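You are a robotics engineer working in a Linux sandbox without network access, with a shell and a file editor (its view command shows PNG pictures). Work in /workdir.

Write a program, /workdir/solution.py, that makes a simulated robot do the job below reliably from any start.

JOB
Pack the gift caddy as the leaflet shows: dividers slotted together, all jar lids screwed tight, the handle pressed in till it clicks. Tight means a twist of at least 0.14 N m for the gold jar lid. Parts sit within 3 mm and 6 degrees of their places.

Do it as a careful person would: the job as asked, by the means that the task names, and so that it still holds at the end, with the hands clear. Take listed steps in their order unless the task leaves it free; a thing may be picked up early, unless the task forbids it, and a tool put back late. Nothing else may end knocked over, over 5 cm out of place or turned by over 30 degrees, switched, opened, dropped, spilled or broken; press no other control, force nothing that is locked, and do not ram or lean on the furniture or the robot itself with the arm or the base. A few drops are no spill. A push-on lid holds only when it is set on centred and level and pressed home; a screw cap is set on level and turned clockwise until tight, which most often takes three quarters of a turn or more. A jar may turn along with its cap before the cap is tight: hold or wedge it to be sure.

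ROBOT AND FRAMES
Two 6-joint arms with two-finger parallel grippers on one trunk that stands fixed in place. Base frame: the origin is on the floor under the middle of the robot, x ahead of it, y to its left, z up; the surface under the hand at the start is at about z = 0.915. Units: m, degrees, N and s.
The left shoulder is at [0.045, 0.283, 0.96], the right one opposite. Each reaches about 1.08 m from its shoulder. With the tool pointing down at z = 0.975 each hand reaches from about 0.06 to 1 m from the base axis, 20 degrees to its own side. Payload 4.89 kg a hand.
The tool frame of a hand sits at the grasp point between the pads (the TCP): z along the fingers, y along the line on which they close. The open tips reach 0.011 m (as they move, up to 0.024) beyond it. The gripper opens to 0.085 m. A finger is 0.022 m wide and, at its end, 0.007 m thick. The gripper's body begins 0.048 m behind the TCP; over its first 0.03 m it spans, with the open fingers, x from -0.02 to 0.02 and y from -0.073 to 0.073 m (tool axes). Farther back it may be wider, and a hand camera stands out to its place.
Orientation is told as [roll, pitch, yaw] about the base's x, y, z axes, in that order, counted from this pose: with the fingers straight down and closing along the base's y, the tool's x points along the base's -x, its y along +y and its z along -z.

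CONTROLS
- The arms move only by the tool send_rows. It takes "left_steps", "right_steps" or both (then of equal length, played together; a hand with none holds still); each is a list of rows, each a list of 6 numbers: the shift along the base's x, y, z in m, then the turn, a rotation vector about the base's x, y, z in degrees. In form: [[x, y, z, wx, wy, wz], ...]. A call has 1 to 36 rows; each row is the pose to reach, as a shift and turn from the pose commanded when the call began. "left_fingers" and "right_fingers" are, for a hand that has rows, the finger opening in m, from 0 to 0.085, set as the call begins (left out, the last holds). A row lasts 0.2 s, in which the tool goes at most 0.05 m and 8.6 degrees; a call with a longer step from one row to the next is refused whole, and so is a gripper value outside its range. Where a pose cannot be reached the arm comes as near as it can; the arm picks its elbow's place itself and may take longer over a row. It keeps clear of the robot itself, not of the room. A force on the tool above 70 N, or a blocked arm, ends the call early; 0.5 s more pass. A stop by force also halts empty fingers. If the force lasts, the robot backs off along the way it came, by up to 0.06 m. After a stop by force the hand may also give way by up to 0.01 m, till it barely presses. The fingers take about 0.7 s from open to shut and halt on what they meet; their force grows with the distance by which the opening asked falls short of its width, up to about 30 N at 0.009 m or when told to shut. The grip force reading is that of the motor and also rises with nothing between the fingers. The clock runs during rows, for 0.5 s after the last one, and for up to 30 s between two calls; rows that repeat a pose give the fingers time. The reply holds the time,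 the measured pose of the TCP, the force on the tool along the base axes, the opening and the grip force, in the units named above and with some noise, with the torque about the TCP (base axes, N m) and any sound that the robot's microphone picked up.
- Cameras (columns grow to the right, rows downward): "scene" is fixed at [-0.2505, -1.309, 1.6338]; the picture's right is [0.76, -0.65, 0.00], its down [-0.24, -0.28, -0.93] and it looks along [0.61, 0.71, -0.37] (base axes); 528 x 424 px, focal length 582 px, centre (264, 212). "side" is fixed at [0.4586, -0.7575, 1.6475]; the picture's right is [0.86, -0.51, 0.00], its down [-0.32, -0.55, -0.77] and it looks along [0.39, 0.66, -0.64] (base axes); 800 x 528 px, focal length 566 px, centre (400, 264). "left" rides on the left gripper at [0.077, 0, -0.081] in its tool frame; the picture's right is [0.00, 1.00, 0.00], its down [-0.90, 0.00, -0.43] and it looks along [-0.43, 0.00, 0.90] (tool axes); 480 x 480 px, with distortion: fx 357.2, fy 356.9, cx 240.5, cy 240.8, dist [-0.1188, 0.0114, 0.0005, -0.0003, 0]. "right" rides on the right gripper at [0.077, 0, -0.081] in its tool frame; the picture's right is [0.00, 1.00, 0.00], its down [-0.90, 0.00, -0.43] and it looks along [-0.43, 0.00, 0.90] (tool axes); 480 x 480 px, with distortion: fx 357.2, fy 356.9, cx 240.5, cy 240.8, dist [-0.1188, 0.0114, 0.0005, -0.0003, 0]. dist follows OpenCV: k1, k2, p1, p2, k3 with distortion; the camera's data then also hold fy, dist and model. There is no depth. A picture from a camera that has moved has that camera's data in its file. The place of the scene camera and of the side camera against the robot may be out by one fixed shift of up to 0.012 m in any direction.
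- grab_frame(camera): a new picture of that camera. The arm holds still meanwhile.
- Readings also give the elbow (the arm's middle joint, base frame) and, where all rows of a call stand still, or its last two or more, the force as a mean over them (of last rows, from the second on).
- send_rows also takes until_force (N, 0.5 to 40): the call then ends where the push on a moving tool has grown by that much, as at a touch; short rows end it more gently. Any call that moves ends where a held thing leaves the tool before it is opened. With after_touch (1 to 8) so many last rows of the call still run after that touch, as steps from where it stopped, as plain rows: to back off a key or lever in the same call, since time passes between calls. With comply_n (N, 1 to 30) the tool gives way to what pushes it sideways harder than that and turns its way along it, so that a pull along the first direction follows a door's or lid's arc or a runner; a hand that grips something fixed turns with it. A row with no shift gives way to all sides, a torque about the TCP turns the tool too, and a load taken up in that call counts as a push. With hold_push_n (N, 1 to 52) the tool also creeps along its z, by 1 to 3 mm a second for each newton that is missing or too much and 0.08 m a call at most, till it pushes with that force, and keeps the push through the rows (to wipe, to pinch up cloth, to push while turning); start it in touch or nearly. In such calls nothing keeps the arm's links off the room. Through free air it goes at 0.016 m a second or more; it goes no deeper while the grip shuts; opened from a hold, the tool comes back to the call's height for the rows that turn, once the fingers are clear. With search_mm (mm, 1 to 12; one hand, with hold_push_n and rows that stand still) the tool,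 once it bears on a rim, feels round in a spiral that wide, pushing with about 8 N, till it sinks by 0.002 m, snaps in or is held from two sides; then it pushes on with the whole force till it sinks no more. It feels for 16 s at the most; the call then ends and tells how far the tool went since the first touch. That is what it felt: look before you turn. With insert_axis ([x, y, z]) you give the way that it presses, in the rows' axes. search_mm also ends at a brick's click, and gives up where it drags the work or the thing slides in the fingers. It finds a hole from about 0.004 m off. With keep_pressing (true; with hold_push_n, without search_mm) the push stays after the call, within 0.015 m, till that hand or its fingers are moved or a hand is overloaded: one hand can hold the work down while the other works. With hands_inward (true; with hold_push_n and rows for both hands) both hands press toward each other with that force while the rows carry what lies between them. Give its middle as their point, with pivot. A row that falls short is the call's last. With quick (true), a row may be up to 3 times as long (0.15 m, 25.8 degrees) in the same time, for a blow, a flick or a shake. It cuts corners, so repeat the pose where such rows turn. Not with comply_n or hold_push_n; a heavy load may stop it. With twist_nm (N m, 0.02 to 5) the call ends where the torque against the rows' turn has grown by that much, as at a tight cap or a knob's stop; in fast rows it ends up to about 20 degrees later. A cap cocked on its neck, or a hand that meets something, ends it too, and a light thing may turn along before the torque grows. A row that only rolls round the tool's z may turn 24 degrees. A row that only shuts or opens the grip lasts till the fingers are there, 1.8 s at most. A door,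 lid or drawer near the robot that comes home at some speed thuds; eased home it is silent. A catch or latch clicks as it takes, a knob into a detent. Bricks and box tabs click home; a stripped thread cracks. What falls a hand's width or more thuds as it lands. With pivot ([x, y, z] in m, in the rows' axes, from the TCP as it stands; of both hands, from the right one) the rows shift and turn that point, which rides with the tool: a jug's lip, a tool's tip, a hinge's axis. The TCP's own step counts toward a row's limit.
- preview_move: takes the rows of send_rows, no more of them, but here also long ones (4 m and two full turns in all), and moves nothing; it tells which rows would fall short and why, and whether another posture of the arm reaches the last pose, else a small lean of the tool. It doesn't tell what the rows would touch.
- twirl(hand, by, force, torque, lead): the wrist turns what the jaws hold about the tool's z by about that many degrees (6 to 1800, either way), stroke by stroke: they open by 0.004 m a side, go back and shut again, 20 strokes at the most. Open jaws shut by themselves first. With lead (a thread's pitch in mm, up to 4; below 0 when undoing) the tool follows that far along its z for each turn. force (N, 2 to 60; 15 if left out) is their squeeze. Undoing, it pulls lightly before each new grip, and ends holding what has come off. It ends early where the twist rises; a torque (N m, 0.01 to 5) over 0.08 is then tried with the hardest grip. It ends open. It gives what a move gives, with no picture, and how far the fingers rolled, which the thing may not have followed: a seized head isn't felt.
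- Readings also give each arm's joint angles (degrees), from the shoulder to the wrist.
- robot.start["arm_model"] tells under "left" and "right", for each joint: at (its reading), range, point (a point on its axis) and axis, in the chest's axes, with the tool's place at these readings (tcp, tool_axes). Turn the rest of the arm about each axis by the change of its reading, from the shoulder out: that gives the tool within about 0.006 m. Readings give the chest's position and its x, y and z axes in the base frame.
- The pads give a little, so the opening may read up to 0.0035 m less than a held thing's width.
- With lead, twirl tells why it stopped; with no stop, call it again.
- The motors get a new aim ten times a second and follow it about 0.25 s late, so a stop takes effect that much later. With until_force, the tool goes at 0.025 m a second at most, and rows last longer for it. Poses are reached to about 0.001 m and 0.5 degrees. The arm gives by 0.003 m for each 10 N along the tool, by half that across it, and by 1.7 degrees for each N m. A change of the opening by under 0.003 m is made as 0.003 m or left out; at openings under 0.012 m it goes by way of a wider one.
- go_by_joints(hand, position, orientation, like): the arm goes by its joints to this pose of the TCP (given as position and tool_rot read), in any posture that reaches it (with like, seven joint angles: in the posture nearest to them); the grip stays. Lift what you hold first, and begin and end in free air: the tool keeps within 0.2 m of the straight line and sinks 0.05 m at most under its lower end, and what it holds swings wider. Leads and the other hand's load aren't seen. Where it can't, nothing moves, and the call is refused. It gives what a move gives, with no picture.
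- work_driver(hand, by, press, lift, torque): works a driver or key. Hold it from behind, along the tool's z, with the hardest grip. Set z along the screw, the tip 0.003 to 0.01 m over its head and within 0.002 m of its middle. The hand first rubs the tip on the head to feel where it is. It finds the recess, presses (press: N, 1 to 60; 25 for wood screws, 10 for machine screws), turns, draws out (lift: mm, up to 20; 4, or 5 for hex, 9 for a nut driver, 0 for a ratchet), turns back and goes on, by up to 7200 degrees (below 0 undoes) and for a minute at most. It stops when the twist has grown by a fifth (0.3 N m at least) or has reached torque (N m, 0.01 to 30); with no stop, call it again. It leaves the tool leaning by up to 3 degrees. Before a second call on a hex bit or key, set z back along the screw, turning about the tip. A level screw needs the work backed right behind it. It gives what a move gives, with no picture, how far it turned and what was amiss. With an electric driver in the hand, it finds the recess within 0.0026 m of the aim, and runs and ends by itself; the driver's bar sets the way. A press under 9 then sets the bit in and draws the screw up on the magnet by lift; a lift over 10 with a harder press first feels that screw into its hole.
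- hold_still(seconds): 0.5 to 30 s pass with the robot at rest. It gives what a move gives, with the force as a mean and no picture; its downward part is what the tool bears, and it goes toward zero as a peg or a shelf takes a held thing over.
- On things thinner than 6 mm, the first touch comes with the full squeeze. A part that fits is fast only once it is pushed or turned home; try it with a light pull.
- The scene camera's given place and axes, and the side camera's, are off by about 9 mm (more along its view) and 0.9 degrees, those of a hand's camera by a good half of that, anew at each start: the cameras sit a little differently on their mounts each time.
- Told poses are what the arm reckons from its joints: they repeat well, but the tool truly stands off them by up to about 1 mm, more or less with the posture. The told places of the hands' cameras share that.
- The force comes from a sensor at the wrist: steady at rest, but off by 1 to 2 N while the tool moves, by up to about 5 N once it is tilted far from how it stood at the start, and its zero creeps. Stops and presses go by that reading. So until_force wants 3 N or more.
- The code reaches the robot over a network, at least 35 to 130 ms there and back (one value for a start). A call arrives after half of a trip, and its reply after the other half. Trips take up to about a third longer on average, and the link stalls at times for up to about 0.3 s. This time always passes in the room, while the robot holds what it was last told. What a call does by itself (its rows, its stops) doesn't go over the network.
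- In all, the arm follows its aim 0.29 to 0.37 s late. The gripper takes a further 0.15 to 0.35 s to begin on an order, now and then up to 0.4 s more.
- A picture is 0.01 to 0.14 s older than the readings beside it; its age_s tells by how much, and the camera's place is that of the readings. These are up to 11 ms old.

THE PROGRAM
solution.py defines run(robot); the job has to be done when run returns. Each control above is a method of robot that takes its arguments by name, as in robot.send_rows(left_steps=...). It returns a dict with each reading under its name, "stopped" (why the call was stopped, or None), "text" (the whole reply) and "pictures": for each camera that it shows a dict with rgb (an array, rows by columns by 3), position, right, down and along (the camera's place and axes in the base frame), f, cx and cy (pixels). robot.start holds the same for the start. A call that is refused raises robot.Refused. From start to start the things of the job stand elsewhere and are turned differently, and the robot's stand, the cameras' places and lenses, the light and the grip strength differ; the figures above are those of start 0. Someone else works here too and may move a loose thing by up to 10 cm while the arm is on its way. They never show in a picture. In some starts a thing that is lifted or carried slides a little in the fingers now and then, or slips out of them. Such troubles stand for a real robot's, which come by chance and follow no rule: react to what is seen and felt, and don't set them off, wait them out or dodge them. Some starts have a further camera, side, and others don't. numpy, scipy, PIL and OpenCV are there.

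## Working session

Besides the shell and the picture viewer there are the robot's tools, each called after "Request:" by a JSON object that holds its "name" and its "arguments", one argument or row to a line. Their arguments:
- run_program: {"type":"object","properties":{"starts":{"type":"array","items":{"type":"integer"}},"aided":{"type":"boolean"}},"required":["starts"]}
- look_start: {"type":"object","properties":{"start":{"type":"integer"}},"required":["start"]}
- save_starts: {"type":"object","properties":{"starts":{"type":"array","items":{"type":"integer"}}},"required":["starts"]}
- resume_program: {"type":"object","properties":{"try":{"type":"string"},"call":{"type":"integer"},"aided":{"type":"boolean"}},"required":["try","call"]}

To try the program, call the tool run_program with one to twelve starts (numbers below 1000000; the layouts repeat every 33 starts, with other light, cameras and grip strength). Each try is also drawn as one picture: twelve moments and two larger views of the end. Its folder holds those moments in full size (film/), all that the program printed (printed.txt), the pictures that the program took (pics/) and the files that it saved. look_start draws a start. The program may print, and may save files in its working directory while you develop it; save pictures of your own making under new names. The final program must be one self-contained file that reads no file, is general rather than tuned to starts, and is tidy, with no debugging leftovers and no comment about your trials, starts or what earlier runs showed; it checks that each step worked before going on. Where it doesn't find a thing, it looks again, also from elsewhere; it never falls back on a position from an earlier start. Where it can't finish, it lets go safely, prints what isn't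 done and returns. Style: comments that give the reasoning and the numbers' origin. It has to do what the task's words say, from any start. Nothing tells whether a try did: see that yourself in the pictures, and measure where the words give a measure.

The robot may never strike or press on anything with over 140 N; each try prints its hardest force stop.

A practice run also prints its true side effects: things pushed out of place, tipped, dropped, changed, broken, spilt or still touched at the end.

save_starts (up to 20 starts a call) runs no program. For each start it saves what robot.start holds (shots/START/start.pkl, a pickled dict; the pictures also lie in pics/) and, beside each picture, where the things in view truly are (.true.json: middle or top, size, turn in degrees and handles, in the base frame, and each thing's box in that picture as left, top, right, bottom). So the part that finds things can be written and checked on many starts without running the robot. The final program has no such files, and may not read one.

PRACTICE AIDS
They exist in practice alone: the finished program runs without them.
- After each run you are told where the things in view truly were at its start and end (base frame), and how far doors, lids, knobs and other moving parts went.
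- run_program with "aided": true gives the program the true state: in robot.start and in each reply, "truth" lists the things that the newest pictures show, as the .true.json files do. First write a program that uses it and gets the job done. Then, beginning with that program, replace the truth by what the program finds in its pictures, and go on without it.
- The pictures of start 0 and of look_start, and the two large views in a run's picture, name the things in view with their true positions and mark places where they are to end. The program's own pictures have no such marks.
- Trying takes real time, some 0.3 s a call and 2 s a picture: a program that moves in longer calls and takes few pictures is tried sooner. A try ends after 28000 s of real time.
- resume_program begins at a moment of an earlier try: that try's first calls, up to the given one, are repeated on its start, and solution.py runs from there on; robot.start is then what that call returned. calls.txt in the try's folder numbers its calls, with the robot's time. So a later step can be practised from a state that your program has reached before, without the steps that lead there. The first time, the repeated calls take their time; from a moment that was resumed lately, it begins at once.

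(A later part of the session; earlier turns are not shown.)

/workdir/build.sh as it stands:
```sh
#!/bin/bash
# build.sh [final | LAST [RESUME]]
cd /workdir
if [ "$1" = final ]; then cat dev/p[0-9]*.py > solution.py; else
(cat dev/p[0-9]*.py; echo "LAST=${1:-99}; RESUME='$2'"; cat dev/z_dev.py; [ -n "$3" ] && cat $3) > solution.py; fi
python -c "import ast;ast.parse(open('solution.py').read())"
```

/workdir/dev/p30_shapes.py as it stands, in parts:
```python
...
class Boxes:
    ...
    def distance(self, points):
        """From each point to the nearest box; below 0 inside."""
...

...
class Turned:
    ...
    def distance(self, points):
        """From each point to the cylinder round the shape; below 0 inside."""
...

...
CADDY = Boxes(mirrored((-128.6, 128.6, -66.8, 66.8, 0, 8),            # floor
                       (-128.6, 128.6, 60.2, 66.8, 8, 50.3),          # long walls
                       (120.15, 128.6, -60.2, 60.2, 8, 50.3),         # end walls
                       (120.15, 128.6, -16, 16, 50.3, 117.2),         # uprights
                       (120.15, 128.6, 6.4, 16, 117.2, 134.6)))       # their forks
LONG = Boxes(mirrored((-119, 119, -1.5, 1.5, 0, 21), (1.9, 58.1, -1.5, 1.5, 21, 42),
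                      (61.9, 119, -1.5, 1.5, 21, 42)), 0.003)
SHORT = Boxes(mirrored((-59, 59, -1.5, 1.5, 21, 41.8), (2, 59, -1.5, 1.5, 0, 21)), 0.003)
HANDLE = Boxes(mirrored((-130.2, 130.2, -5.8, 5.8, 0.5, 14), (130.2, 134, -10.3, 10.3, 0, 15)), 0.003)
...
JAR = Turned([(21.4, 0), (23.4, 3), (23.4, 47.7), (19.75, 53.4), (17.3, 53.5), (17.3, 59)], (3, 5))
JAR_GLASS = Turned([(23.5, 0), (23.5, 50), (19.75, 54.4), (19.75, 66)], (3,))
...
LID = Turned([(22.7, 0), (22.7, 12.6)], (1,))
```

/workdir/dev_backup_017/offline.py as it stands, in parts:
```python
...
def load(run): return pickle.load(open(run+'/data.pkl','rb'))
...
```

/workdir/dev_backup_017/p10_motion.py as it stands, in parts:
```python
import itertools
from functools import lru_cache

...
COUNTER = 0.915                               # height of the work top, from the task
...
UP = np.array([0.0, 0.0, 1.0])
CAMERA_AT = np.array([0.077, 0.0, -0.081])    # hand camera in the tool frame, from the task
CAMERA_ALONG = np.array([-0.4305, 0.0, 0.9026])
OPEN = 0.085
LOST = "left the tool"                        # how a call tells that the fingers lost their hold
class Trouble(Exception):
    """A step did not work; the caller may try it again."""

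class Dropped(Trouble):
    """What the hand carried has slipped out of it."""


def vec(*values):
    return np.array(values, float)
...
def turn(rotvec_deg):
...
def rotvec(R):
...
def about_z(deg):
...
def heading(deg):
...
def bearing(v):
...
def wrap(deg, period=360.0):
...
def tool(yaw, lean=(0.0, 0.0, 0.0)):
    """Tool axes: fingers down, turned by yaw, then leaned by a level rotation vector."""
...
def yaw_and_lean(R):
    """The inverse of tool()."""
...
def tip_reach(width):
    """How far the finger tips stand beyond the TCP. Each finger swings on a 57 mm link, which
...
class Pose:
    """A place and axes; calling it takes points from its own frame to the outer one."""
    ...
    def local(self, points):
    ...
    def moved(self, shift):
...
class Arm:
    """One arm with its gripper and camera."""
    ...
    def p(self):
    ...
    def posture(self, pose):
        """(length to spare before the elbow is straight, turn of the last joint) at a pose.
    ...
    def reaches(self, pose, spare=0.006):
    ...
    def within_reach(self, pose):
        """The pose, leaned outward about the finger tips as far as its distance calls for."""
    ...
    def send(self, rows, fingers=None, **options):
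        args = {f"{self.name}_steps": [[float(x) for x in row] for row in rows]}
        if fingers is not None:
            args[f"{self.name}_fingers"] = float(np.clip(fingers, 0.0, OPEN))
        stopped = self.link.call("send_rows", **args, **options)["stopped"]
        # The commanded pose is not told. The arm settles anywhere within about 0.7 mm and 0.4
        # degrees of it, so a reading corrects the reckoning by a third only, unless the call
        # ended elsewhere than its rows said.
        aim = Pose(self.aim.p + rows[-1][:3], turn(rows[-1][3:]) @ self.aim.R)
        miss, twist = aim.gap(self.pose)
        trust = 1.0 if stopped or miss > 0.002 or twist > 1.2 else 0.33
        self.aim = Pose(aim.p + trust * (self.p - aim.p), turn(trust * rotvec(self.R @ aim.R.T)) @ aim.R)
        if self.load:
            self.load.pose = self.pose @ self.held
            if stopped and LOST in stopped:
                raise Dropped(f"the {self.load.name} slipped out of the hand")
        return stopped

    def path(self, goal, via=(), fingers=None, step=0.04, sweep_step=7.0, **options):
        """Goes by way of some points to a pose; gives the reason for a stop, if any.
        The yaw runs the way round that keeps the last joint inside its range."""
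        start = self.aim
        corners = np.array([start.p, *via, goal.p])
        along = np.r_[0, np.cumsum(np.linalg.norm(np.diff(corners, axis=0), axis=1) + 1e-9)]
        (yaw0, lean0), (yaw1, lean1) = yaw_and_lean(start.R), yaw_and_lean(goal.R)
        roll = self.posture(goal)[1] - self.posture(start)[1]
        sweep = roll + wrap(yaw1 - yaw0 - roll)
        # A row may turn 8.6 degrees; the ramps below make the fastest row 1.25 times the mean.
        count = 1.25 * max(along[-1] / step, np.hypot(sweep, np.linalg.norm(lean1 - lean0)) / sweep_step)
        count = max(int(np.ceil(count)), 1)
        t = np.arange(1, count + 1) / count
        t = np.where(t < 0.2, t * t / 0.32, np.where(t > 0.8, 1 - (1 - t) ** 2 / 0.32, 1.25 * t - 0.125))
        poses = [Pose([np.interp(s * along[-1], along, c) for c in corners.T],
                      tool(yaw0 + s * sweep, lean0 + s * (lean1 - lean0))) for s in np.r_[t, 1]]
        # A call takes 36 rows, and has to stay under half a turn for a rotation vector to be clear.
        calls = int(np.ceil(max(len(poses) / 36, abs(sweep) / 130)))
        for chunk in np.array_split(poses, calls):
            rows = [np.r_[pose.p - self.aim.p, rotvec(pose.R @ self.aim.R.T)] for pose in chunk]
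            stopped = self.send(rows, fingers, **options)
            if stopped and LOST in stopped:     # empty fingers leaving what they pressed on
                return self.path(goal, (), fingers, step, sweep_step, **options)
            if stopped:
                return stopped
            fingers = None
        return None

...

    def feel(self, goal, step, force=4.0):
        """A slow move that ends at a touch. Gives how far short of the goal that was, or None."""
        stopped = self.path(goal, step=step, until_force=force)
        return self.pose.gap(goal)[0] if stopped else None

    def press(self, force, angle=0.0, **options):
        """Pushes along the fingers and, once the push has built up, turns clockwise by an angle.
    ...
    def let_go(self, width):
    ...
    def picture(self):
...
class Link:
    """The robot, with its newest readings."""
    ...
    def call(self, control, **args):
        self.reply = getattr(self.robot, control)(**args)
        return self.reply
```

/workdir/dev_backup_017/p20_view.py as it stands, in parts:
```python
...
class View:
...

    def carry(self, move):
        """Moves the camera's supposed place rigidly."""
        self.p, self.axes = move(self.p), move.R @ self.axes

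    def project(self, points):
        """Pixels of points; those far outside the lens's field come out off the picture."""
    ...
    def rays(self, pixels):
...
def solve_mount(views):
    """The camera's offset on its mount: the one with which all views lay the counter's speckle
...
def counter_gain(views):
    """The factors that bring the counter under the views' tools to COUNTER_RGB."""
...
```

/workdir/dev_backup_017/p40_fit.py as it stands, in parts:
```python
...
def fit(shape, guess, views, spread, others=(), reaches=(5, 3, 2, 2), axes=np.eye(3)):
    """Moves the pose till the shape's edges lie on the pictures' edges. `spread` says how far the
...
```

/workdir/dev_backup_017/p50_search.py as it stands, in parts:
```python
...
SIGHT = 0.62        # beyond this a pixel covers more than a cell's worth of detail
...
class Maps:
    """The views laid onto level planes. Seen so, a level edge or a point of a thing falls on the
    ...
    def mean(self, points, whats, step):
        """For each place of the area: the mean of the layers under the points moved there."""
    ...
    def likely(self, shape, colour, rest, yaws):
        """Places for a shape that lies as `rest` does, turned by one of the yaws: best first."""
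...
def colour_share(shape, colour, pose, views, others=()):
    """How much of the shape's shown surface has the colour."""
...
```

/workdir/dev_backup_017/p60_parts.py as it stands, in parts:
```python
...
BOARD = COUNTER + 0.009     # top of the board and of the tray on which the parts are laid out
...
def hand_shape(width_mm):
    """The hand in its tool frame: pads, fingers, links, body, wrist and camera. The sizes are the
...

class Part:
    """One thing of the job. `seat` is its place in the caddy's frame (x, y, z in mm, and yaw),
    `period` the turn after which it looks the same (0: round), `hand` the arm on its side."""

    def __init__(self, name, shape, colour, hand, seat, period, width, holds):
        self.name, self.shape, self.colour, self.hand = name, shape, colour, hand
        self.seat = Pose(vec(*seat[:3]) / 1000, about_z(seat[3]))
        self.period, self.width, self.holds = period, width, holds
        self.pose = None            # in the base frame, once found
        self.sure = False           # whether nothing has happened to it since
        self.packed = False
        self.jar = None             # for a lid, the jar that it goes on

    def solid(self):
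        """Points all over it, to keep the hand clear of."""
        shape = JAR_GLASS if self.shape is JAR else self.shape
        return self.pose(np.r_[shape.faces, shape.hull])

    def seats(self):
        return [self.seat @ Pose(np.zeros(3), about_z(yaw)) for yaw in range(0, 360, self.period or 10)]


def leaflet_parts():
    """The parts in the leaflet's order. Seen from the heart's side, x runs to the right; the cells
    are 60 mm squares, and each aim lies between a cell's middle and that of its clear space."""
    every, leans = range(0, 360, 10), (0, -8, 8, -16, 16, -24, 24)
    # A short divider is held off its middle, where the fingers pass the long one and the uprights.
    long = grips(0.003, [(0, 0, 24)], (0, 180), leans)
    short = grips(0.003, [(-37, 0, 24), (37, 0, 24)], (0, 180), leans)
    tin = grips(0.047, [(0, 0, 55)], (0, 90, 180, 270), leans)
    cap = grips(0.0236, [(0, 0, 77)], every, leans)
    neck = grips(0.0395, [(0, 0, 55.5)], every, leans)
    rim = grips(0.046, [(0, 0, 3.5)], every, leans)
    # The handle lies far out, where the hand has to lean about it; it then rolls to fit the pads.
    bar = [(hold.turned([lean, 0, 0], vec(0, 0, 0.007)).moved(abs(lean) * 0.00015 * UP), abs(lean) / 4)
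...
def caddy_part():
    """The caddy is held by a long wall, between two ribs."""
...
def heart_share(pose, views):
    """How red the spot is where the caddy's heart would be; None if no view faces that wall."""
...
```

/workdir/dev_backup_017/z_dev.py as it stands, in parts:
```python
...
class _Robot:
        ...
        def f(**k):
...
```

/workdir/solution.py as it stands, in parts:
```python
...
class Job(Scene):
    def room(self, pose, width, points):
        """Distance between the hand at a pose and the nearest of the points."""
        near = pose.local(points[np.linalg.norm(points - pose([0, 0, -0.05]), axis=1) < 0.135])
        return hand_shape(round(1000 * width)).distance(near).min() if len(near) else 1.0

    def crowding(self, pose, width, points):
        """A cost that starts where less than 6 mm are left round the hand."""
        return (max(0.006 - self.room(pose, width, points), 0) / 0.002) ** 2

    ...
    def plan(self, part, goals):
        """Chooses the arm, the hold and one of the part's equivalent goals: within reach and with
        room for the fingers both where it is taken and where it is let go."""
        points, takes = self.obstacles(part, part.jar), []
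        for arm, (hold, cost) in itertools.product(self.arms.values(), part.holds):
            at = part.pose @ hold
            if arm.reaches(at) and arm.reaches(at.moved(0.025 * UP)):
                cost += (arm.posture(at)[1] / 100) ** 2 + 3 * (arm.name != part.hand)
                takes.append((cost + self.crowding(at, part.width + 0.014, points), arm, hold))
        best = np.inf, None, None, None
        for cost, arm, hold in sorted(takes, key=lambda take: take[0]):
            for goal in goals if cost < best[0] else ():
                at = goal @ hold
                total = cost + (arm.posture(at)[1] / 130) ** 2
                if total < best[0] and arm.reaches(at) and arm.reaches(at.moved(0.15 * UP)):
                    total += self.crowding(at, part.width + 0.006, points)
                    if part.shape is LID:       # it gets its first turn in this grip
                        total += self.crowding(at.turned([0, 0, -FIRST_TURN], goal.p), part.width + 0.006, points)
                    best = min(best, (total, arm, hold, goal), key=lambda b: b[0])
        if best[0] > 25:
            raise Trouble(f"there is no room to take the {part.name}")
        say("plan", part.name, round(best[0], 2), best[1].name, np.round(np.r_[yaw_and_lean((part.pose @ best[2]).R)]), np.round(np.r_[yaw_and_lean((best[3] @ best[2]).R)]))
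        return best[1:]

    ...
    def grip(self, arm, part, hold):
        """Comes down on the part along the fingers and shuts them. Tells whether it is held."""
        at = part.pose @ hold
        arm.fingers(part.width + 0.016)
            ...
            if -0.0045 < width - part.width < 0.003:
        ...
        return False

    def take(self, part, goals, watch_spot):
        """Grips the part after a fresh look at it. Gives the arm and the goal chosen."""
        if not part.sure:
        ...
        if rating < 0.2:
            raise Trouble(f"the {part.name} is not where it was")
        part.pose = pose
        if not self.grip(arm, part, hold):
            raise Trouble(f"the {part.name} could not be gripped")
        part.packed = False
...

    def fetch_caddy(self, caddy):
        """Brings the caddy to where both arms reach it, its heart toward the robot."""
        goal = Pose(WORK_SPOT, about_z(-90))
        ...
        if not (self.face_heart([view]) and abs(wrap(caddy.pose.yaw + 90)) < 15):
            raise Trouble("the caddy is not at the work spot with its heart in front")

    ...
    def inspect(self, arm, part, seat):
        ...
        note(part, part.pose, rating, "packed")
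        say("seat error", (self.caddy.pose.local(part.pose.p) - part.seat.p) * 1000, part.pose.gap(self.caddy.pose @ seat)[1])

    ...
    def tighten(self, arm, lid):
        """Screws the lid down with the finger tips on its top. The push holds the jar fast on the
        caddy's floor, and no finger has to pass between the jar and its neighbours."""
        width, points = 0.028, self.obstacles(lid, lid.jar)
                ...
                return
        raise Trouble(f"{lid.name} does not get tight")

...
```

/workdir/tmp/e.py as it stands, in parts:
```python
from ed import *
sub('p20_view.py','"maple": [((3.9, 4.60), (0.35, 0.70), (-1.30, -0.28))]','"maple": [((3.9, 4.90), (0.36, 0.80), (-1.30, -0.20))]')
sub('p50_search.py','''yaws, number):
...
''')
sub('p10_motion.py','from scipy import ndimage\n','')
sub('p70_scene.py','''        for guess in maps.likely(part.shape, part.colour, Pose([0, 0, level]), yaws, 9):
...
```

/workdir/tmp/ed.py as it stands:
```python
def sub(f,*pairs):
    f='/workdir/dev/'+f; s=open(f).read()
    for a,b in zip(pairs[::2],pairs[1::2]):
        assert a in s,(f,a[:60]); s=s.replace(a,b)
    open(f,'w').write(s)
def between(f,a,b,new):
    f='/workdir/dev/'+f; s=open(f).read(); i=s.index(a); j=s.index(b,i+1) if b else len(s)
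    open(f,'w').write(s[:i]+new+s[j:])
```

```bash
cd /workdir/tmp; cat > e2.py <<'EOF'
from ed import *
sub('p10_motion.py',
'''            self.load.pose = self.pose @ self.held
            if stopped and LOST in stopped:
                raise Dropped(f"the {self.load.name} slipped out of the hand")
''','''            part, part.pose = self.load, self.pose @ self.held
            if (stopped and LOST in stopped) or self.width < max(part.width - 0.008, 0.001):
                self.load = None
                raise Trouble(f"the {part.name} slipped out of the hand")
''',
'''

class Dropped(Trouble):
    """What the hand carried has slipped out of it."""
''','',
'''        self.reply = getattr(self.robot, control)(**args)
        return self.reply
''','''        try:
            self.reply = getattr(self.robot, control)(**args)
        except self.robot.Refused as refusal:
            raise Trouble(f"the robot refused a move: {refusal}") from refusal
        return self.reply
''')
sub('p10_motion.py','''            part, part.pose = self.load, self.pose @ self.held
''','''            part = self.load
            part.pose = self.pose @ self.held
''')
between('p10_motion.py','    def path(self','    def feel(self','''    def line(self, start, goal, via=(), step=0.04, sweep_step=7.0):
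        """The poses, one for each row, from a start by way of some points to a goal.
        The yaw runs the way round that keeps the last joint inside its range."""
        corners = np.array([start.p, *via, goal.p])
        along = np.r_[0, np.cumsum(np.linalg.norm(np.diff(corners, axis=0), axis=1) + 1e-9)]
        (yaw0, lean0), (yaw1, lean1) = yaw_and_lean(start.R), yaw_and_lean(goal.R)
        roll = self.posture(goal)[1] - self.posture(start)[1]
        sweep = roll + wrap(yaw1 - yaw0 - roll)
        # A row may turn 8.6 degrees; the ramps below make the fastest row 1.25 times the mean.
        count = 1.25 * max(along[-1] / step, (abs(sweep) + np.linalg.norm(lean1 - lean0)) / sweep_step)
        count = max(int(np.ceil(count)), 1)
        t = np.arange(1, count + 1) / count
        t = np.where(t < 0.2, t * t / 0.32, np.where(t > 0.8, 1 - (1 - t) ** 2 / 0.32, 1.25 * t - 0.125))
        return [Pose([np.interp(s * along[-1], along, c) for c in corners.T],
                     tool(yaw0 + s * sweep, lean0 + s * (lean1 - lean0))) for s in t]

    def follow(self, poses, fingers=None, **options):
        """Goes through the poses and rests at the last; gives the reason for a stop, if any."""
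        poses = [*poses, poses[-1]]
        while poses:
            # A call takes 36 rows, and has to stay under half a turn for a rotation vector to be clear.
            chunk = list(itertools.takewhile(lambda pose: pose.gap(self.aim)[1] < 140, poses[:36]))
            rows = [np.r_[pose.p - self.aim.p, rotvec(pose.R @ self.aim.R.T)] for pose in chunk]
            stopped = self.send(rows, fingers, **options)
            if stopped and LOST in stopped:     # empty fingers leaving what they pressed on
                done = int(np.argmin([np.dot(pose.gap(self.aim), (1, 0.005)) for pose in chunk]))
                poses = poses[done:]
            elif stopped:
                return stopped
            else:
                poses, fingers = poses[len(chunk):], None
        return None

    def path(self, goal, via=(), fingers=None, step=0.04, sweep_step=7.0, **options):
        return self.follow(self.line(self.aim, goal, via, step, sweep_step), fingers, **options)

    def arrive(self, goal, stopped):
        """Makes sure that a move through free air has ended at its goal."""
        if not stopped and (self.pose.gap(goal)[0] > 0.002 or self.pose.gap(goal)[1] > 1.2):
            stopped = self.path(goal)
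        if stopped or self.pose.gap(goal)[0] > 0.004:
            raise Trouble(f"the {self.name} arm did not get to {np.round(goal.p, 2)}: {stopped}")

    def go(self, goal, via=(), fingers=None, step=0.04):
        self.arrive(goal, self.path(goal, via, fingers, step))

''')
sub('p20_view.py','''    def carry(self, move):
        """Moves the camera's supposed place rigidly."""
        self.p, self.axes = move(self.p), move.R @ self.axes

''','')
between('p60_parts.py','class Part:','def leaflet_parts','''class Part:
    """One thing of the job. `seat` is its place in the caddy's frame (x, y, z in mm, and yaw),
    `period` the turn after which it looks the same (0: round), `hand` the arm on its side."""

    def __init__(self, name, shape, colour, hand, seat, period, width, holds):
        self.name, self.shape, self.colour, self.hand = name, shape, colour, hand
        self.seat = Pose(vec(*seat[:3]) / 1000, about_z(seat[3]))
        self.period, self.width, self.holds = period, width, holds
        self.body = JAR_GLASS if shape is JAR else shape
        # The rating from which it counts as seen lies midway between what it gets and what other
        # things get: round gold spots and long dark edges are common on a kitchen counter.
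        self.enough = 0.45 if shape is LID else 0.33 if shape is HANDLE else 0.22
        self.pose = None            # in the base frame, once found
        self.sure = False           # whether nothing has happened to it since
        self.origin = None          # where it was taken from
        self.mirages = []           # places where a closer look did not show it
        self.packed = self.done = False
        self.jar = None             # for a lid, the jar that it goes on

    def solid(self):
        """Points all over it, to keep the hand clear of."""
        return self.pose(np.r_[self.body.faces, self.body.hull])

    def seats(self):
        return [self.seat @ Pose(np.zeros(3), about_z(yaw)) for yaw in range(0, 360, self.period or 10)]

    def rests(self):
        """The ways in which it can lie on the level z = 0, upright first."""
        turns = {CADDY: [], LONG: [90], SHORT: [90], LID: [], HANDLE: [90]}.get(self.shape, [90])
        poses = [Pose(np.zeros(3), turn([angle, 0, 0])) for angle in [0, *turns]]
        return [pose.moved(-pose(self.shape.middle) * [1, 1, 0] - pose(self.body.hull)[:, 2].min() * UP) for pose in poses]


''')
EOF
python e2.py
cat > ../dev/p70_scene.py <<'EOF'

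# ---------------------------------------------------------------------------------------------
# Knowing where things are
# ---------------------------------------------------------------------------------------------

AREA = (0.44, -0.78), (1.06, 0.86)      # the part of the counter within the arms' reach
CLEAR = 0.60        # rating that no fit with edges mistaken for each other reaches
OVER_ALL = COUNTER + 0.175              # TCP level at which the finger tips clear the caddy's uprights


def look_pose(target, yaw, dip, distance):
    """Tool pose whose camera looks at the target along a bearing, `dip` degrees below level."""
    R = tool(yaw, (64.5 - dip) * heading(yaw - 90))
    return Pose(target - R @ (distance * CAMERA_ALONG + CAMERA_AT), R)


class Scene:
    """The two arms, the parts, and all the looking that keeps the parts' poses up to date."""

    def __init__(self, robot):
        self.link = Link(robot)
        self.arms = {name: Arm(self.link, name) for name in ("left", "right")}
        self.caddy, self.parts = caddy_part(), leaflet_parts()
        self.overviews = 0

    def other(self, arm):
        return self.arms["right" if arm.name == "left" else "left"]

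    def known(self, but=None):
        return [part for part in [self.caddy, *self.parts] if part.pose is not None and part is not but]

    def covers(self, part, at):
        """What may hide some of the part: (shape, pose) of its neighbours."""
        return [(o.shape, o.pose) for o in self.known(part)
                if np.linalg.norm(o.pose.p - at.p) < (0.3 if CADDY in (o.shape, part.shape) else 0.16)]

    def hand_cover(self, arm):
        return hand_shape(round(1000 * arm.width)), arm.pose

    def set_caddy(self, pose):
        for part in self.parts:
            if part.packed:
                part.pose = pose @ self.caddy.pose.inverse @ part.pose
        self.caddy.pose = pose

    def rise(self, arm, level=OVER_ALL):
        if arm.p[2] < level - 0.002:
            arm.go(arm.within_reach(arm.pose.moved((level - arm.p[2]) * UP)))

    def stand_aside(self, arm):
        goal = Pose([0.5, arm.side * 0.42, 1.2], tool(0))
        if arm.pose.gap(goal)[0] > 0.01:
            self.rise(arm)
            arm.go(goal, fingers=OPEN)

    def watch(self, arm, spot):
        """Sets an idle arm's camera where it sees a spot of the caddy from the side, with its
        fingers 0.17 m short of it: out of the way of the working hand and its camera."""
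        goal = look_pose(vec(spot[0], spot[1], COUNTER + 0.075), -arm.side * 52, 32, 0.36)
        if arm.pose.gap(goal)[0] > 0.005:
            self.rise(arm)
            arm.go(goal, fingers=OPEN)

    def calibrate(self, arm):
        """Finds the camera's place on its mount from five views of the bare counter. Turning the
        hand shows the sideways errors; the two leaned views show those of height and tilt."""
        for x, y in ((0.58, 0.25), (0.56, 0.12), (0.55, 0.33)):
            views = []
            for z, R in ((1.10, tool(90)), (1.15, tool(45, (0, 15, 0))), (1.10, tool(0)),
                         (1.08, tool(-45, (10, 10, 0))), (1.10, tool(-90))):
                arm.go(Pose([x, arm.side * y, z], R), fingers=OPEN)
                views.append(arm.picture())
            mount, misfit, matches = solve_mount(views)
            if misfit < 0.0003 and matches > 100:       # sound matches agree to about 0.1 mm
                arm.mount, arm.gain = mount, counter_gain(views)
                return
        raise Trouble(f"the {arm.name} camera could not be calibrated")

    def overview(self):
        """Views of the whole counter, near and far, and each time from other angles."""
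        swing, steeper = [(0, 0), (15, 8), (-15, 4)][self.overviews % 3]
        self.overviews += 1
        views = []
        for arm in self.arms.values():
            self.rise(arm)
            self.stand_aside(self.other(arm))
            for x, y, yaw, dip in ((0.66, 0.02, -10, 66), (0.84, 0.08, -15, 58), (0.88, 0.27, 0, 62),
                                   (0.88, 0.42, 20, 58), (0.80, 0.55, 15, 62), (0.64, 0.36, 0, 66)):
                pose = look_pose(vec(x, arm.side * y, COUNTER), arm.side * (yaw + swing), dip + steeper, 0.46)
                arm.go(arm.within_reach(pose), fingers=OPEN)
                views.append(arm.picture())
        return views

    def rate(self, part, pose, views, spread, reaches=(6, 4, 2, 2), more=(), axes=np.eye(3)):
        """Fits the part near a pose. The rating is high only if both edges and colour agree."""
        views = [v for v in views if np.linalg.norm(v.p - pose.p) < SIGHT]
        covers = self.covers(part, pose) + list(more)
        pose, support = fit(part.shape, pose, views, spread, covers, reaches, axes)
        share = colour_share(part.shape, part.colour, pose, views, covers) if views else 0.0
        return pose, support ** 2 * np.sqrt(min(share / 0.4, 1))

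    def rate_widely(self, part, pose, views, spread, more=(), axes=np.eye(3), tries=24):
        """The same from many first guesses, scattered as widely as `spread` says, for a part that
        may be farther off than one fit reaches. It ends at the first clear match."""
        scatter = np.random.default_rng(0).normal(size=(tries, 6)) * spread
        best = pose, 0.0
        for x in [np.zeros(6), *scatter]:
            guess = pose.turned(axes @ x[3:], pose(part.shape.middle)).moved(axes @ x[:3])
            best = max(best, self.rate(part, guess, views, 0.6 * vec(*spread), (8, 5, 3, 2), more, axes), key=lambda f: f[1])
            if best[1] > CLEAR:
                break
        return self.rate(part, best[0], views, 0.6 * vec(*spread), (3, 2, 2), more, axes)

    def taken(self, part, pose):
        """Whether the part would cut into another known one there, as a look-alike does."""
        inner = pose(0.3 * part.shape.middle + 0.7 * part.shape.faces[::5])
        others = [o for o in self.known(part) if not (part is self.caddy and o.packed)]
        return (any(np.linalg.norm(pose.p - p) < 0.01 for p in part.mirages)
                or any(np.mean(o.shape.distance(o.pose.local(inner)) < 0.002) > 0.15 for o in others
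                       if np.linalg.norm(o.pose.p - pose.p) < 0.3))

    def search(self, part, maps):
        """The best-rated place for the part in the maps that no other known part takes up."""
        # Between the counter and the board, a fit reaches either level.
        level, slack, tilt = (COUNTER, 0.001, 0.2) if part is self.caddy else ((COUNTER + BOARD) / 2, 0.004, 0.5)
        best = None, 0.0
        for rest in part.rests():
            step = np.degrees(0.005 / np.linalg.norm(rest(part.shape.faces)[:, :2], axis=1).max())
            period = 360 if rest.tilt > 1 else min(part.period, 180)
            yaws = np.arange(0, period, step) if period else [0]        # the ends miss by 2.5 mm at most
            guesses = maps.likely(part.shape, part.colour, rest.moved(level * UP), yaws)
            for guess in itertools.islice((g for g in guesses if not self.taken(part, g)), 14):
                found = self.rate(part, guess, maps.views, (0.004, 0.004, slack, tilt, tilt, 3))
                if found[1] > best[1] and not self.taken(part, found[0]):
                    best = found
            if part.shape is LID and 0.1 < best[1] < CLEAR:     # it may lean on the tray's edge
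                best = self.rate_widely(part, best[0], maps.views, (0.003, 0.003, 0.003, 12, 12, 1))
            if best[1] > 1.3 * part.enough:
                break
        note(part, *best)
        return best[0] if best[1] > part.enough else None

    def locate(self, part, maps):
        """Searches the maps for the part and takes note of it; tells whether it was there."""
        pose = self.search(part, maps)
        if pose is not None and part is self.caddy:
            pose = self.heart_first(pose, maps.views)
        if pose is not None and part is self.caddy and part.pose is not None:
            self.set_caddy(pose)
        elif pose is not None:
            part.pose = pose
        part.sure = pose is not None
        return part.sure

    def heart_first(self, pose, views):
        """The caddy's shape is the same both ways round; the heart tells which is its front.
        Once that is settled, it is taken to have turned the shorter way."""
        flipped = pose @ Pose(np.zeros(3), about_z(180))
        if self.caddy.done:
            return min(pose, flipped, key=lambda p: p.gap(self.caddy.pose)[1])
        here, there = heart_share(pose, views), heart_share(flipped, views)
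        turned = (there or 0) > max(here or 0, 0.4) or (there is None and here is not None and here < 0.1)
        return flipped if turned else pose

    def survey(self):
        """Finds all that is not packed yet. Plain, large things come first, so that their edges
        are not taken for those of a divider or the handle."""
        maps = Maps(self.overview(), *AREA)
        loose = sorted((p for p in self.parts if not p.packed), key=lambda p: p.shape in (LONG, SHORT, HANDLE))
        for part in loose:
            part.pose = None
        for part in [self.caddy, *loose]:
            self.locate(part, maps)

    def find(self, part):
        """Looks for a part that is not where it was thought to be: first round its last place,
        from three sides, then over the whole counter."""
        if part.pose is not None:
            last = part.pose(part.shape.middle) * [1, 1, 0] + COUNTER * UP
            arm = self.arms["left" if last[1] > 0.05 else "right"]
            self.rise(arm)
            self.stand_aside(self.other(arm))
            views = []
            for swing in (-35, 0, 35):
                arm.go(arm.within_reach(look_pose(last, bearing(last - arm.shoulder) + swing, 60, 0.40)), fingers=OPEN)
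                views.append(arm.picture())
            if self.locate(part, Maps(views, last[:2] - 0.16, last[:2] + 0.16)):      # moves go up to 0.1 m
                return
            part.mirages.append(part.pose.p)
        self.survey()
        if not part.sure:
            raise Trouble(f"the {part.name} is not to be found")

    def two_views(self, arm):
        """The working hand's view and the watching one's. The caddy's pose is renewed from the
        first, so that the working arm's own errors drop out; the arms disagree by about 1 mm,
        which is why the second counts only where the first is blind, along its rays."""
        own, side = arm.picture(), self.other(arm).picture()
        spread = (0.002, 0.002, 0.0008, 0.1, 0.1, 0.5)
        pose, rating = self.rate(self.caddy, self.caddy.pose, [side], spread, more=[self.hand_cover(arm)])
        note(self.caddy, pose, rating, "side")
        if rating < 0.3:        # shifted lengthwise, it would still have half its edges in line
            if not self.locate(self.caddy, Maps([own, side], pose.p[:2] - 0.13, pose.p[:2] + 0.13)):
                raise Trouble("the caddy is not where it was")
            pose = self.caddy.pose
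        pose, rating = self.rate(self.caddy, pose, [own], spread)
        note(self.caddy, pose, rating, "own")
        self.set_caddy(pose)
        side.weight = 0.15
        return [own, side]


def note(part, pose, rating, tag=""):
    pass
EOF
cat > ../dev/p80_job.py <<'EOF'

# ---------------------------------------------------------------------------------------------
# Taking, carrying and setting down
# ---------------------------------------------------------------------------------------------

LOW = BOARD + 0.025     # a load this high passes the board's clips and the tray's edge


class Hands(Scene):
    def obstacles(self, *but):
        return np.concatenate([np.zeros((0, 3))] + [o.solid() for o in self.known() if o not in but])

    def room(self, pose, width, points):
        """Distance between the hand at a pose and the nearest of the points."""
        near = pose.local(points[np.linalg.norm(points - pose([0, 0, -0.05]), axis=1) < 0.135])
        return hand_shape(round(1000 * width)).distance(near).min() if len(near) else 1.0

    def crowding(self, pose, width, points):
        """A cost that starts where less than 6 mm are left round the hand."""
        return (max(0.006 - self.room(pose, width, points), 0) / 0.002) ** 2

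    def plan(self, part, goals, arms):
        """Chooses the arm, the hold and one of the part's equivalent goals: within reach and with
        room for the fingers both where it is taken and where it is let go."""
        points, takes, ends = self.obstacles(part, part.jar), [], {}
        for arm, (hold, cost) in itertools.product(arms, part.holds):
            at = part.pose @ hold
            if arm.reaches(at) and arm.reaches(at.moved(0.025 * UP)):
                takes.append((cost + (arm.posture(at)[1] / 100) ** 2 + 3 * (arm.name != part.hand), arm, hold))
        best = np.inf, None, None, None
        for cost, arm, hold in sorted(takes, key=lambda take: take[0]):
            if cost < best[0]:
                cost += self.crowding(part.pose @ hold, part.width + 0.016, points)
            for goal in goals if cost < best[0] else ():
                at = goal @ hold
                key = arm.name, *np.round(at.p, 3), *np.round(at.R.ravel(), 2)     # round parts repeat them
                if key not in ends:
                    reached = arm.reaches(at) and arm.reaches(at.moved(0.1 * UP))
                    ends[key] = ((arm.posture(at)[1] / 130) ** 2 + self.crowding(at, part.width + 0.006, points)
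                                 if reached else np.inf)
                best = min(best, (cost + ends[key], arm, hold, goal), key=lambda b: b[0])
        if best[0] > 25:
            raise Trouble(f"there is no room to take the {part.name}")
        say("plan", part.name, round(best[0], 2), best[1].name, np.round(np.r_[yaw_and_lean((part.pose @ best[2]).R)]), np.round(np.r_[yaw_and_lean((best[3] @ best[2]).R)]))
        return best[1:]

    def travel(self, arm, goal, fingers=None):
        """Takes the empty hand up, across and down."""
        if np.linalg.norm((goal.p - arm.p)[:2]) > 0.01:
            self.rise(arm)
            arm.go(arm.within_reach(goal.moved(max(OVER_ALL - goal.p[2], 0) * UP)), fingers=fingers)
        if arm.aim.gap(goal)[0] > 0.001 or arm.aim.gap(goal)[1] > 1:
            arm.go(goal, fingers=fingers)

    def carry(self, arm, place):
        """Takes the load straight to a place, only as high as the things on the way call for,
        so that a slip would be a short fall."""
        part, goal = arm.load, place @ arm.held.inverse
        points = self.obstacles(part)

        def raised(pose, z):
            return arm.within_reach(Pose([*pose.p[:2], z], pose.R))

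        def clear(pose):
            at = pose @ arm.held
            near = at.local(points[np.linalg.norm(points - at(part.body.middle), axis=1) < part.body.radius + 0.03])
            # A thing beside the load needs 15 mm for the errors of both; one under it needs 8.
            gap = min([1.0, *part.body.distance(near), *(part.body.distance(near + 0.007 * at.R[2]) + 0.007)])
            return at(part.body.hull)[:, 2].min() > LOW and gap > 0.015 and self.room(pose, part.width, points) > 0.008

        corners, z = [arm.aim], arm.aim.p[2]
        for pose in [arm.aim, *arm.line(arm.aim, Pose([*goal.p[:2], z], goal.R), step=0.025)]:
            last = z
            while not clear(raised(pose, z)) and z < OVER_ALL + 0.08:
                z += 0.005
            if z > last:
                corners.append(raised(corners[-1], z))
            corners.append(raised(pose, z))
        say("carry", len(corners), z - goal.p[2])
        corners.append(goal)
        poses = []
        for a, b in zip(corners, corners[1:]):
            upright = np.linalg.norm((a.p - b.p)[:2]) < 1e-4 and abs(a.p[2] - b.p[2]) > 1e-4
            poses += arm.line(a, b, step=0.012) if upright or a.gap(b)[1] > 8 or a.gap(b)[0] > 0.04 else [b]
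        arm.arrive(goal, arm.follow(poses))

    def grip(self, arm, part, hold):
        """Comes down on the part along the fingers and shuts them."""
        at = part.pose @ hold
        arm.fingers(part.width + 0.016)
        if arm.feel(at.moved(-0.025 * at.R[:, 2]), 0.02, 5) is None and arm.feel(at, 0.004) is None:
            width = arm.fingers(max(part.width - 0.012, 0))     # 9 mm short gives the full squeeze
            say("grip", part.name, width, "t", self.link.reply["t"])
            if max(part.width - 0.0045, 0.0012) < width < part.width + 0.003:
                arm.load, arm.held, part.origin = part, hold.inverse, part.pose
                if part.shape is HANDLE:        # it has rolled to fit the pads
                    arm.held = Pose(arm.held.p, tool(yaw_and_lean(hold.R)[0]).T)
                return
            arm.fingers(part.width + 0.016)
        raise Trouble(f"the {part.name} could not be gripped")

    def take(self, part, goals):
        """Grips the part after a fresh look at it. Gives the arm and the goal chosen."""
        arm, hold, goal = self.plan(part, goals, self.arms.values())
        self.watch(self.other(arm), goal.p)
        at = part.pose @ hold
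        self.travel(arm, arm.within_reach(at.moved(max(0.1, OVER_ALL - 0.025 - at.p[2]) * UP)), OPEN)
        views = [arm.picture()]
        tilt = 0.3 if part.pose.tilt < 3 else 2.0
        pose, rating = self.rate(part, part.pose, views, (0.003, 0.003, 0.0007, tilt, tilt, 2), (9, 5, 3, 2))
        note(part, pose, rating, "hover")
        if rating < 0.8 * part.enough:
            raise Trouble(f"the {part.name} is not where it was")
        part.pose = pose
        self.grip(arm, part, hold)
        part.mirages = []
        return arm, goal

    def release(self, arm):
        """Opens the fingers by 3 mm a side, which fits between the packed parts, and backs off."""
        arm.let_go(max(arm.load.width + 0.007, 0.014))
        arm.go(arm.pose.moved(-0.025 * arm.R[:, 2]), step=0.01)

    def set_down(self, arm, place):
        """Sets the load down on the counter or the board and lets go of it there."""
        self.carry(arm, place.moved((LOW + 0.005 - COUNTER) * UP))
        goal = place @ arm.held.inverse
        if arm.feel(goal.moved(0.006 * UP), 0.005) is None:
            arm.feel(goal.moved(-0.012 * UP), 0.0015)
        self.release(arm)
        self.rise(arm)

    def see_load(self, arm, views):
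        """Measures how the load sits in the hand. The pads leave it free only to slide between
        them and to swing about the line on which they close; it is taken to have done so only
        where that explains the pictures clearly better."""
        part, more = arm.load, [self.hand_cover(arm)]
        pose, rating = self.rate(part, part.pose, views, (0.001, 0.0004, 0.001, 0.3, 0.3, 0.3), (4, 3, 2, 2), more, arm.R)
        note(part, pose, rating, "held")
        slid, better = self.rate_widely(part, part.pose, views, (0.005, 0.0006, 0.005, 0.5, 8, 0.5), more, arm.R)
        if better > 1.2 * rating + 0.04:
            pose, rating = slid, better
            note(part, pose, rating, "SLID")
        if rating < 0.1:
            raise Trouble(f"the {part.name} does not sit right in the hand")
        part.pose, arm.held = pose, arm.pose.inverse @ pose


# ---------------------------------------------------------------------------------------------
# The job
# ---------------------------------------------------------------------------------------------

WORK_SPOT = vec(0.585, 0.03, COUNTER)   # where both arms reach all of the caddy with the hand upright


class Job(Hands):
    def fetch_caddy(self):
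        """Brings the caddy to where both arms reach it, its heart toward the robot."""
        caddy, goal = self.caddy, Pose(WORK_SPOT, about_z(-90))
        arm, _ = self.take(caddy, [goal])
        hold = arm.held.inverse
        arm.go(arm.pose.moved(0.02 * UP), step=0.01)
        # It is turned only once it is well clear of the leaflet and the parts.
        arm.go(Pose(WORK_SPOT + 0.02 * UP, caddy.pose.R) @ hold, step=0.02)
        arm.go(goal.moved(0.02 * UP) @ hold)
        arm.feel(goal.moved(-0.002 * UP) @ hold, 0.002, 6)
        self.release(arm)
        self.rise(arm)
        view = self.other(arm).picture()
        pose, rating = self.rate(caddy, goal, [view], (0.005, 0.005, 0.001, 0.1, 0.1, 3), (10, 6, 3, 2), [self.hand_cover(arm)])
        note(caddy, pose, rating, "placed")
        caddy.pose = pose
        if rating < caddy.enough or (heart_share(pose, [view]) or 0) < 0.4:
            raise Trouble("the caddy is not at the work spot with its heart in front")

    def bring(self, part, seats, wait):
        """Takes the part to where it waits over one of the seats, and corrects for how it and the
        caddy are seen there. Gives the arm and the pose of the tool with the part seated."""
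        arm, goal = self.take(part, [self.caddy.pose @ seat for seat in seats])
        part.packed = False
        seat = self.caddy.pose.inverse @ goal
        for _ in range(3):
            place = self.caddy.pose @ seat @ wait
            if part.pose.gap(place)[0] > 0.02:
                self.carry(arm, place)
            else:
                arm.go(place @ arm.held.inverse)
            self.see_load(arm, self.two_views(arm))
            miss, twist = part.pose.gap(self.caddy.pose @ seat @ wait)
            if miss < 0.004 and twist < 3:
                break
        arm.go(self.caddy.pose @ seat @ wait @ arm.held.inverse)
        return arm, self.caddy.pose @ seat @ arm.held.inverse

    def lower(self, arm, home, step, slack):
        """Feels the load down to its seat. Where it stops on an edge more than `slack` short of
        that, it is tried again one and two steps to each side."""
        x, y, _ = (home @ arm.held).R.T
        for shift in [0 * x] + [k * step * way for k in (1, 2) for way in (x, -x, y, -y)]:
            aim = home.moved(shift)
            if shift.any():
                arm.go(arm.aim.moved(0.003 * UP))
            arm.go(Pose([*aim.p[:2], arm.aim.p[2]], aim.R))
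            if arm.p[2] < aim.p[2] + 0.01 or arm.feel(aim.moved(0.007 * UP), 0.003) is None:
                arm.feel(aim.moved(-0.006 * UP), 0.001)
            say("down", (arm.p - home.p) * 1000, arm.force)
            if arm.p[2] - home.p[2] < slack:
                return
        raise Trouble(f"the {arm.load.name} does not go down to its place")

    def put(self, part):
        """Sets a divider, a tin, a bottle or a jar into the caddy, whose rim is 42 mm over the floor."""
        # The long divider has only 1 mm to spare between the uprights, so it comes in askew.
        wait = Pose(0.056 * UP, about_z(35 if part.shape is LONG else 0))
        arm, home = self.bring(part, part.seats(), wait)
        if part.shape is LONG:
            centre = self.caddy.pose.p
            arm.go(home.moved(0.05 * UP).turned([0, 0, 13], centre))
            say("slew", arm.path(home.moved(0.047 * UP), sweep_step=1.5, until_force=5))
        self.lower(arm, home, 0.001, 0.0035)
        self.release(arm)

    def set_lid(self, lid):
        """Sets the lid on its jar, as that truly stands. On the jar's rim it would stay 5 mm higher."""
        shift = (self.caddy.pose.local(lid.jar.pose.p) - lid.jar.seat.p) * [1, 1, 0]
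        arm, home = self.bring(lid, [seat.moved(shift) for seat in lid.seats()], Pose(0.025 * UP))
        self.lower(arm, home, 0.0015, 0.004)
        arm.press(10)
        say("first", (arm.p - home.p) * 1000, arm.force, arm.torque)
        self.release(arm)

    def tighten(self, arm, lid):
        """Screws the lid down with the finger tips on its top. The push holds the jar fast on the
        caddy's floor, and no finger has to pass between the jar and its neighbours."""
        width, points = 0.028, self.obstacles(lid, lid.jar)
        top = lid.pose([0, 0, LID.height]) + tip_reach(width) * UP
        free = [yaw for yaw in range(-120, 121, 10) if arm.reaches(Pose(top, tool(yaw)))
                and self.room(Pose(top, tool(yaw)), width, points) > 0.004]
        span, first = max(((next(n for n in range(0, 110, 10) if yaw - n - 10 not in free or n == 100), yaw)
                           for yaw in free), default=(0, 0))
        if span < 20:
            raise Trouble(f"there is no room to turn {lid.name}")
        self.travel(arm, Pose(top + 0.03 * UP, tool(first)), width)
        turned = 0
        while turned < 600:
            arm.go(Pose(top + 0.008 * UP, tool(first)), fingers=width)
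            if arm.feel(Pose(top - 0.004 * UP, tool(first)), 0.001) is None:
                raise Trouble(f"{lid.name} is not on its jar")
            # The jar's foot holds about 0.009 N m for each newton of push; 0.2 N m is asked for,
            # to be well over the task's 0.14. The thread starts under a light push.
            stopped = arm.press(14 if turned < 140 else 32, span, twist_nm=0.2)
            stroke = first - yaw_and_lean(arm.R)[0]
            say("stroke", (arm.p - top) * 1000, stroke, arm.force, arm.width)
            arm.go(arm.pose.moved(0.008 * UP), step=0.004)
            if stopped and stroke < 10 and turned >= 140:       # a fresh stroke gets nowhere
                return
            turned += max(stroke, 20)
        raise Trouble(f"{lid.name} does not get tight")

    def set_handle(self, handle):
        """The handle's end plates pass outside the uprights with about 1 mm to spare, so one end
        is dipped first and drawn against its upright."""
        arm, home = self.bring(handle, handle.seats(), Pose(0.03 * UP))
        centre = self.caddy.pose(handle.seat.p)
        along = self.caddy.pose.R[:, 0] * np.sign(self.caddy.pose.R[1, 0]) * -arm.side
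        hooked = home.turned(2.0 * np.cross(UP, along), centre).moved(0.003 * along)
        arm.go(hooked.moved(0.028 * UP))
        say("hook", arm.feel(hooked.moved(0.0165 * UP), 0.002), arm.force, arm.torque)
        self.two_views(arm)
        say("pull", arm.feel(hooked.moved(0.0165 * UP - 0.008 * along), 0.0005, 3), arm.force, arm.torque)
        shift = (arm.p - hooked.p) @ along + 0.003
        say("shift", shift * 1000)
        self.two_views(arm)
        arm.feel(home.moved(shift * along + 0.012 * UP), 0.001)
        say("level", (arm.p - home.p) * 1000, arm.force, arm.torque)
        arm.feel(home.moved(shift * along - 0.003 * UP), 0.001)
        say("touch", (arm.p - home.p) * 1000, arm.force, arm.torque)
        self.two_views(arm)
        arm.press(12)
        say("pressed", (arm.p - home.p) * 1000, arm.force)
        self.release(arm)

    def press_handle(self, arm, handle):
        top = Pose(self.caddy.pose(handle.seat.p + 0.014 * UP) + tip_reach(0) * UP, tool(yaw_and_lean(arm.R)[0]))
        self.travel(arm, top.moved(0.03 * UP), 0)
        arm.feel(top.moved(-0.004 * UP), 0.001)
        say("top", (arm.p - top.p) * 1000, arm.force)
        for force in (15, 25, 35, 50):
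            arm.press(force)
            say("pressed", force, (arm.p - top.p) * 1000, arm.force)
        arm.go(top.moved(0.01 * UP), step=0.004)

    def inspect(self, arm, part):
        """Looks at the part from nearly straight above, and measures how far it is from its seat:
        sideways and up (m), and turned (degrees)."""
        # The camera stands 77 mm beside the fingers, so these go 45 mm the other way.
        R = tool(yaw_and_lean(arm.R)[0])
        self.travel(arm, Pose([*(part.pose.p - 0.045 * R[:, 0])[:2], max(OVER_ALL, part.pose.p[2] + 0.12)], R), OPEN)
        part.packed = True
        views, more = self.two_views(arm), [self.hand_cover(arm)]
        pose, rating = self.rate(part, part.pose, views, (0.002, 0.002, 0.001, 0.5, 0.5, 1), more=more)
        other, better = self.rate_widely(part, part.pose, views, (0.003, 0.003, 0.003, 5, 5, 3), more, tries=12)
        note(part, pose, rating, "packed")
        if better > 1.2 * rating + 0.04:
            pose, rating = other, better
            note(part, pose, rating, "ASKEW")
        part.pose, pose = pose, self.caddy.pose.inverse @ pose
        miss, twist = pose.p - part.seat.p, min(pose.gap(seat)[1] for seat in part.seats()) if part.period else pose.tilt
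        say("seat error", miss * 1000, twist)
        if rating < 0.12:
            part.packed = False
            raise Trouble(f"the {part.name} is not at its place")
        return np.linalg.norm(miss[:2]), miss[2], twist

    def settle(self, arm, part):
        """Checks the part at its place, and slides it there if it is more than half of the task's
        3 mm and 6 degrees off."""
        for _ in range(4):
            miss, height, twist = self.inspect(arm, part)
            if height > 0.003 or part.pose.tilt > 5:
                part.packed = False
                raise Trouble(f"the {part.name} is not down at its place")
            if (miss < 0.0015 and twist < 3) or part.shape in (LONG, SHORT, HANDLE):
                return
            seats = [self.caddy.pose @ seat for seat in part.seats()]
            goal = min(seats, key=lambda seat: seat.gap(part.pose)[1])
            goal = Pose([*goal.p[:2], part.pose.p[2]], goal.R if part.period else part.pose.R)
            _, hold, _ = self.plan(part, [goal], [arm])
            self.travel(arm, (part.pose @ hold).moved(0.04 * UP))
            self.grip(arm, part, hold)
            arm.go(goal @ hold, step=0.001)
            self.release(arm)
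            if part.jar:
                part.jar.pose = Pose([*goal.p[:2], part.jar.pose.p[2]], part.jar.pose.R)
        raise Trouble(f"the {part.name} does not stay at its place")

    def work_on(self, part):
        if not self.caddy.sure:
            self.find(self.caddy)
        if not (part.sure or part.packed):
            self.find(part)
        if part is self.caddy:
            return self.fetch_caddy()
        if not part.packed:
            {LID: self.set_lid, HANDLE: self.set_handle}.get(part.shape, self.put)(part)
        arm = min(self.arms.values(), key=lambda arm: np.linalg.norm(arm.p - part.pose.p))
        if part.shape is LID:
            _, height, tilt = self.inspect(arm, part)
            if height > 0.004 or tilt > 5 or np.linalg.norm((part.pose.p - part.jar.pose.p)[:2]) > 0.004:
                part.packed = False
                raise Trouble(f"{part.name} does not sit on its jar")
            self.tighten(arm, part)
        if part.shape is HANDLE:
            self.inspect(arm, part)
            self.press_handle(arm, part)
        return self.settle(arm, part)

    def free_hands(self):
        """Puts back what a hand still holds, and takes both hands up."""
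        for arm in self.arms.values():
            with contextlib.suppress(Trouble):
                if arm.load:
                    self.set_down(arm, arm.load.origin)
            with contextlib.suppress(Trouble):
                if arm.load:
                    arm.feel(arm.pose.moved(-0.2 * UP), 0.004)
                    self.release(arm)
            with contextlib.suppress(Trouble):
                if arm.p[2] < OVER_ALL - 0.002:
                    arm.fingers(arm.width + 0.007)
                    self.rise(arm)

    def attempt(self, part):
        """Works on a part till it is done; after a mishap it looks for it anew and starts over."""
        for _ in range(5):
            try:
                self.work_on(part)
                part.done = True
                return
            except Trouble as trouble:
                say("TROUBLE", trouble, part.pose.p if part.pose else None, "t", self.link.reply["t"])
                self.free_hands()
                part.sure = False
        say("GIVEUP", part.name)

    def begin(self):
        for arm in self.arms.values():
            self.calibrate(arm)
        self.survey()

    def end(self):
        for arm in self.arms.values():
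            self.stand_aside(arm)
        print("not done:", [p.name for p in self.parts if not p.done])

    def steps(self):
        return [self.begin, *[lambda part=part: self.attempt(part) for part in [self.caddy, *self.parts]], self.end]


def say(*words):
    pass


def run(robot):
    for step in Job(robot).steps():
        step()
EOF
cat > e3.py <<'EOF'
from ed import *
sub('p10_motion.py','import itertools\n','import contextlib\nimport itertools\n')
EOF
python e3.py; cd ..
./build.sh 99; grep -n "truth" dev/z_dev.py | head -3
```

```text
6:    def __init__(s, r): s.r=r; s.start=r.start; s.Refused=r.Refused; s.n=0; s.truth={}; s.take(r.start)
8:        if 'truth' in rep: s.truth=rep['truth']
25:    ts=[t for t in _R.truth if _KEY.get(k,k) in t['name']]
```

```bash
cd /workdir/tmp; cat > e4.py <<'EOF'
from ed import *
between('p80_job.py','        def clear(pose):','            last = z','''        def clear(pose):
            at = pose @ arm.held
            near = at.local(points[np.linalg.norm(points - at(part.body.middle), axis=1) < part.body.radius + 0.02])
            return (at(part.body.hull)[:, 2].min() > LOW and min([1.0, *part.body.distance(near)]) > 0.012
                    and self.room(pose, part.width, points) > 0.008)

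        # It turns only after a third of the way, clear of what stands behind the parts.
        corners, z = [arm.aim], arm.aim.p[2]
        third, end = arm.aim.moved((goal.p - arm.aim.p) * [1, 1, 0] / 3), Pose([*goal.p[:2], z], goal.R)
        for pose in [arm.aim, *arm.line(arm.aim, third, step=0.025), *arm.line(third, end, step=0.025)]:
''')
EOF
python e4.py; cd ..; ./build.sh 99
```

```text
(no output)
```

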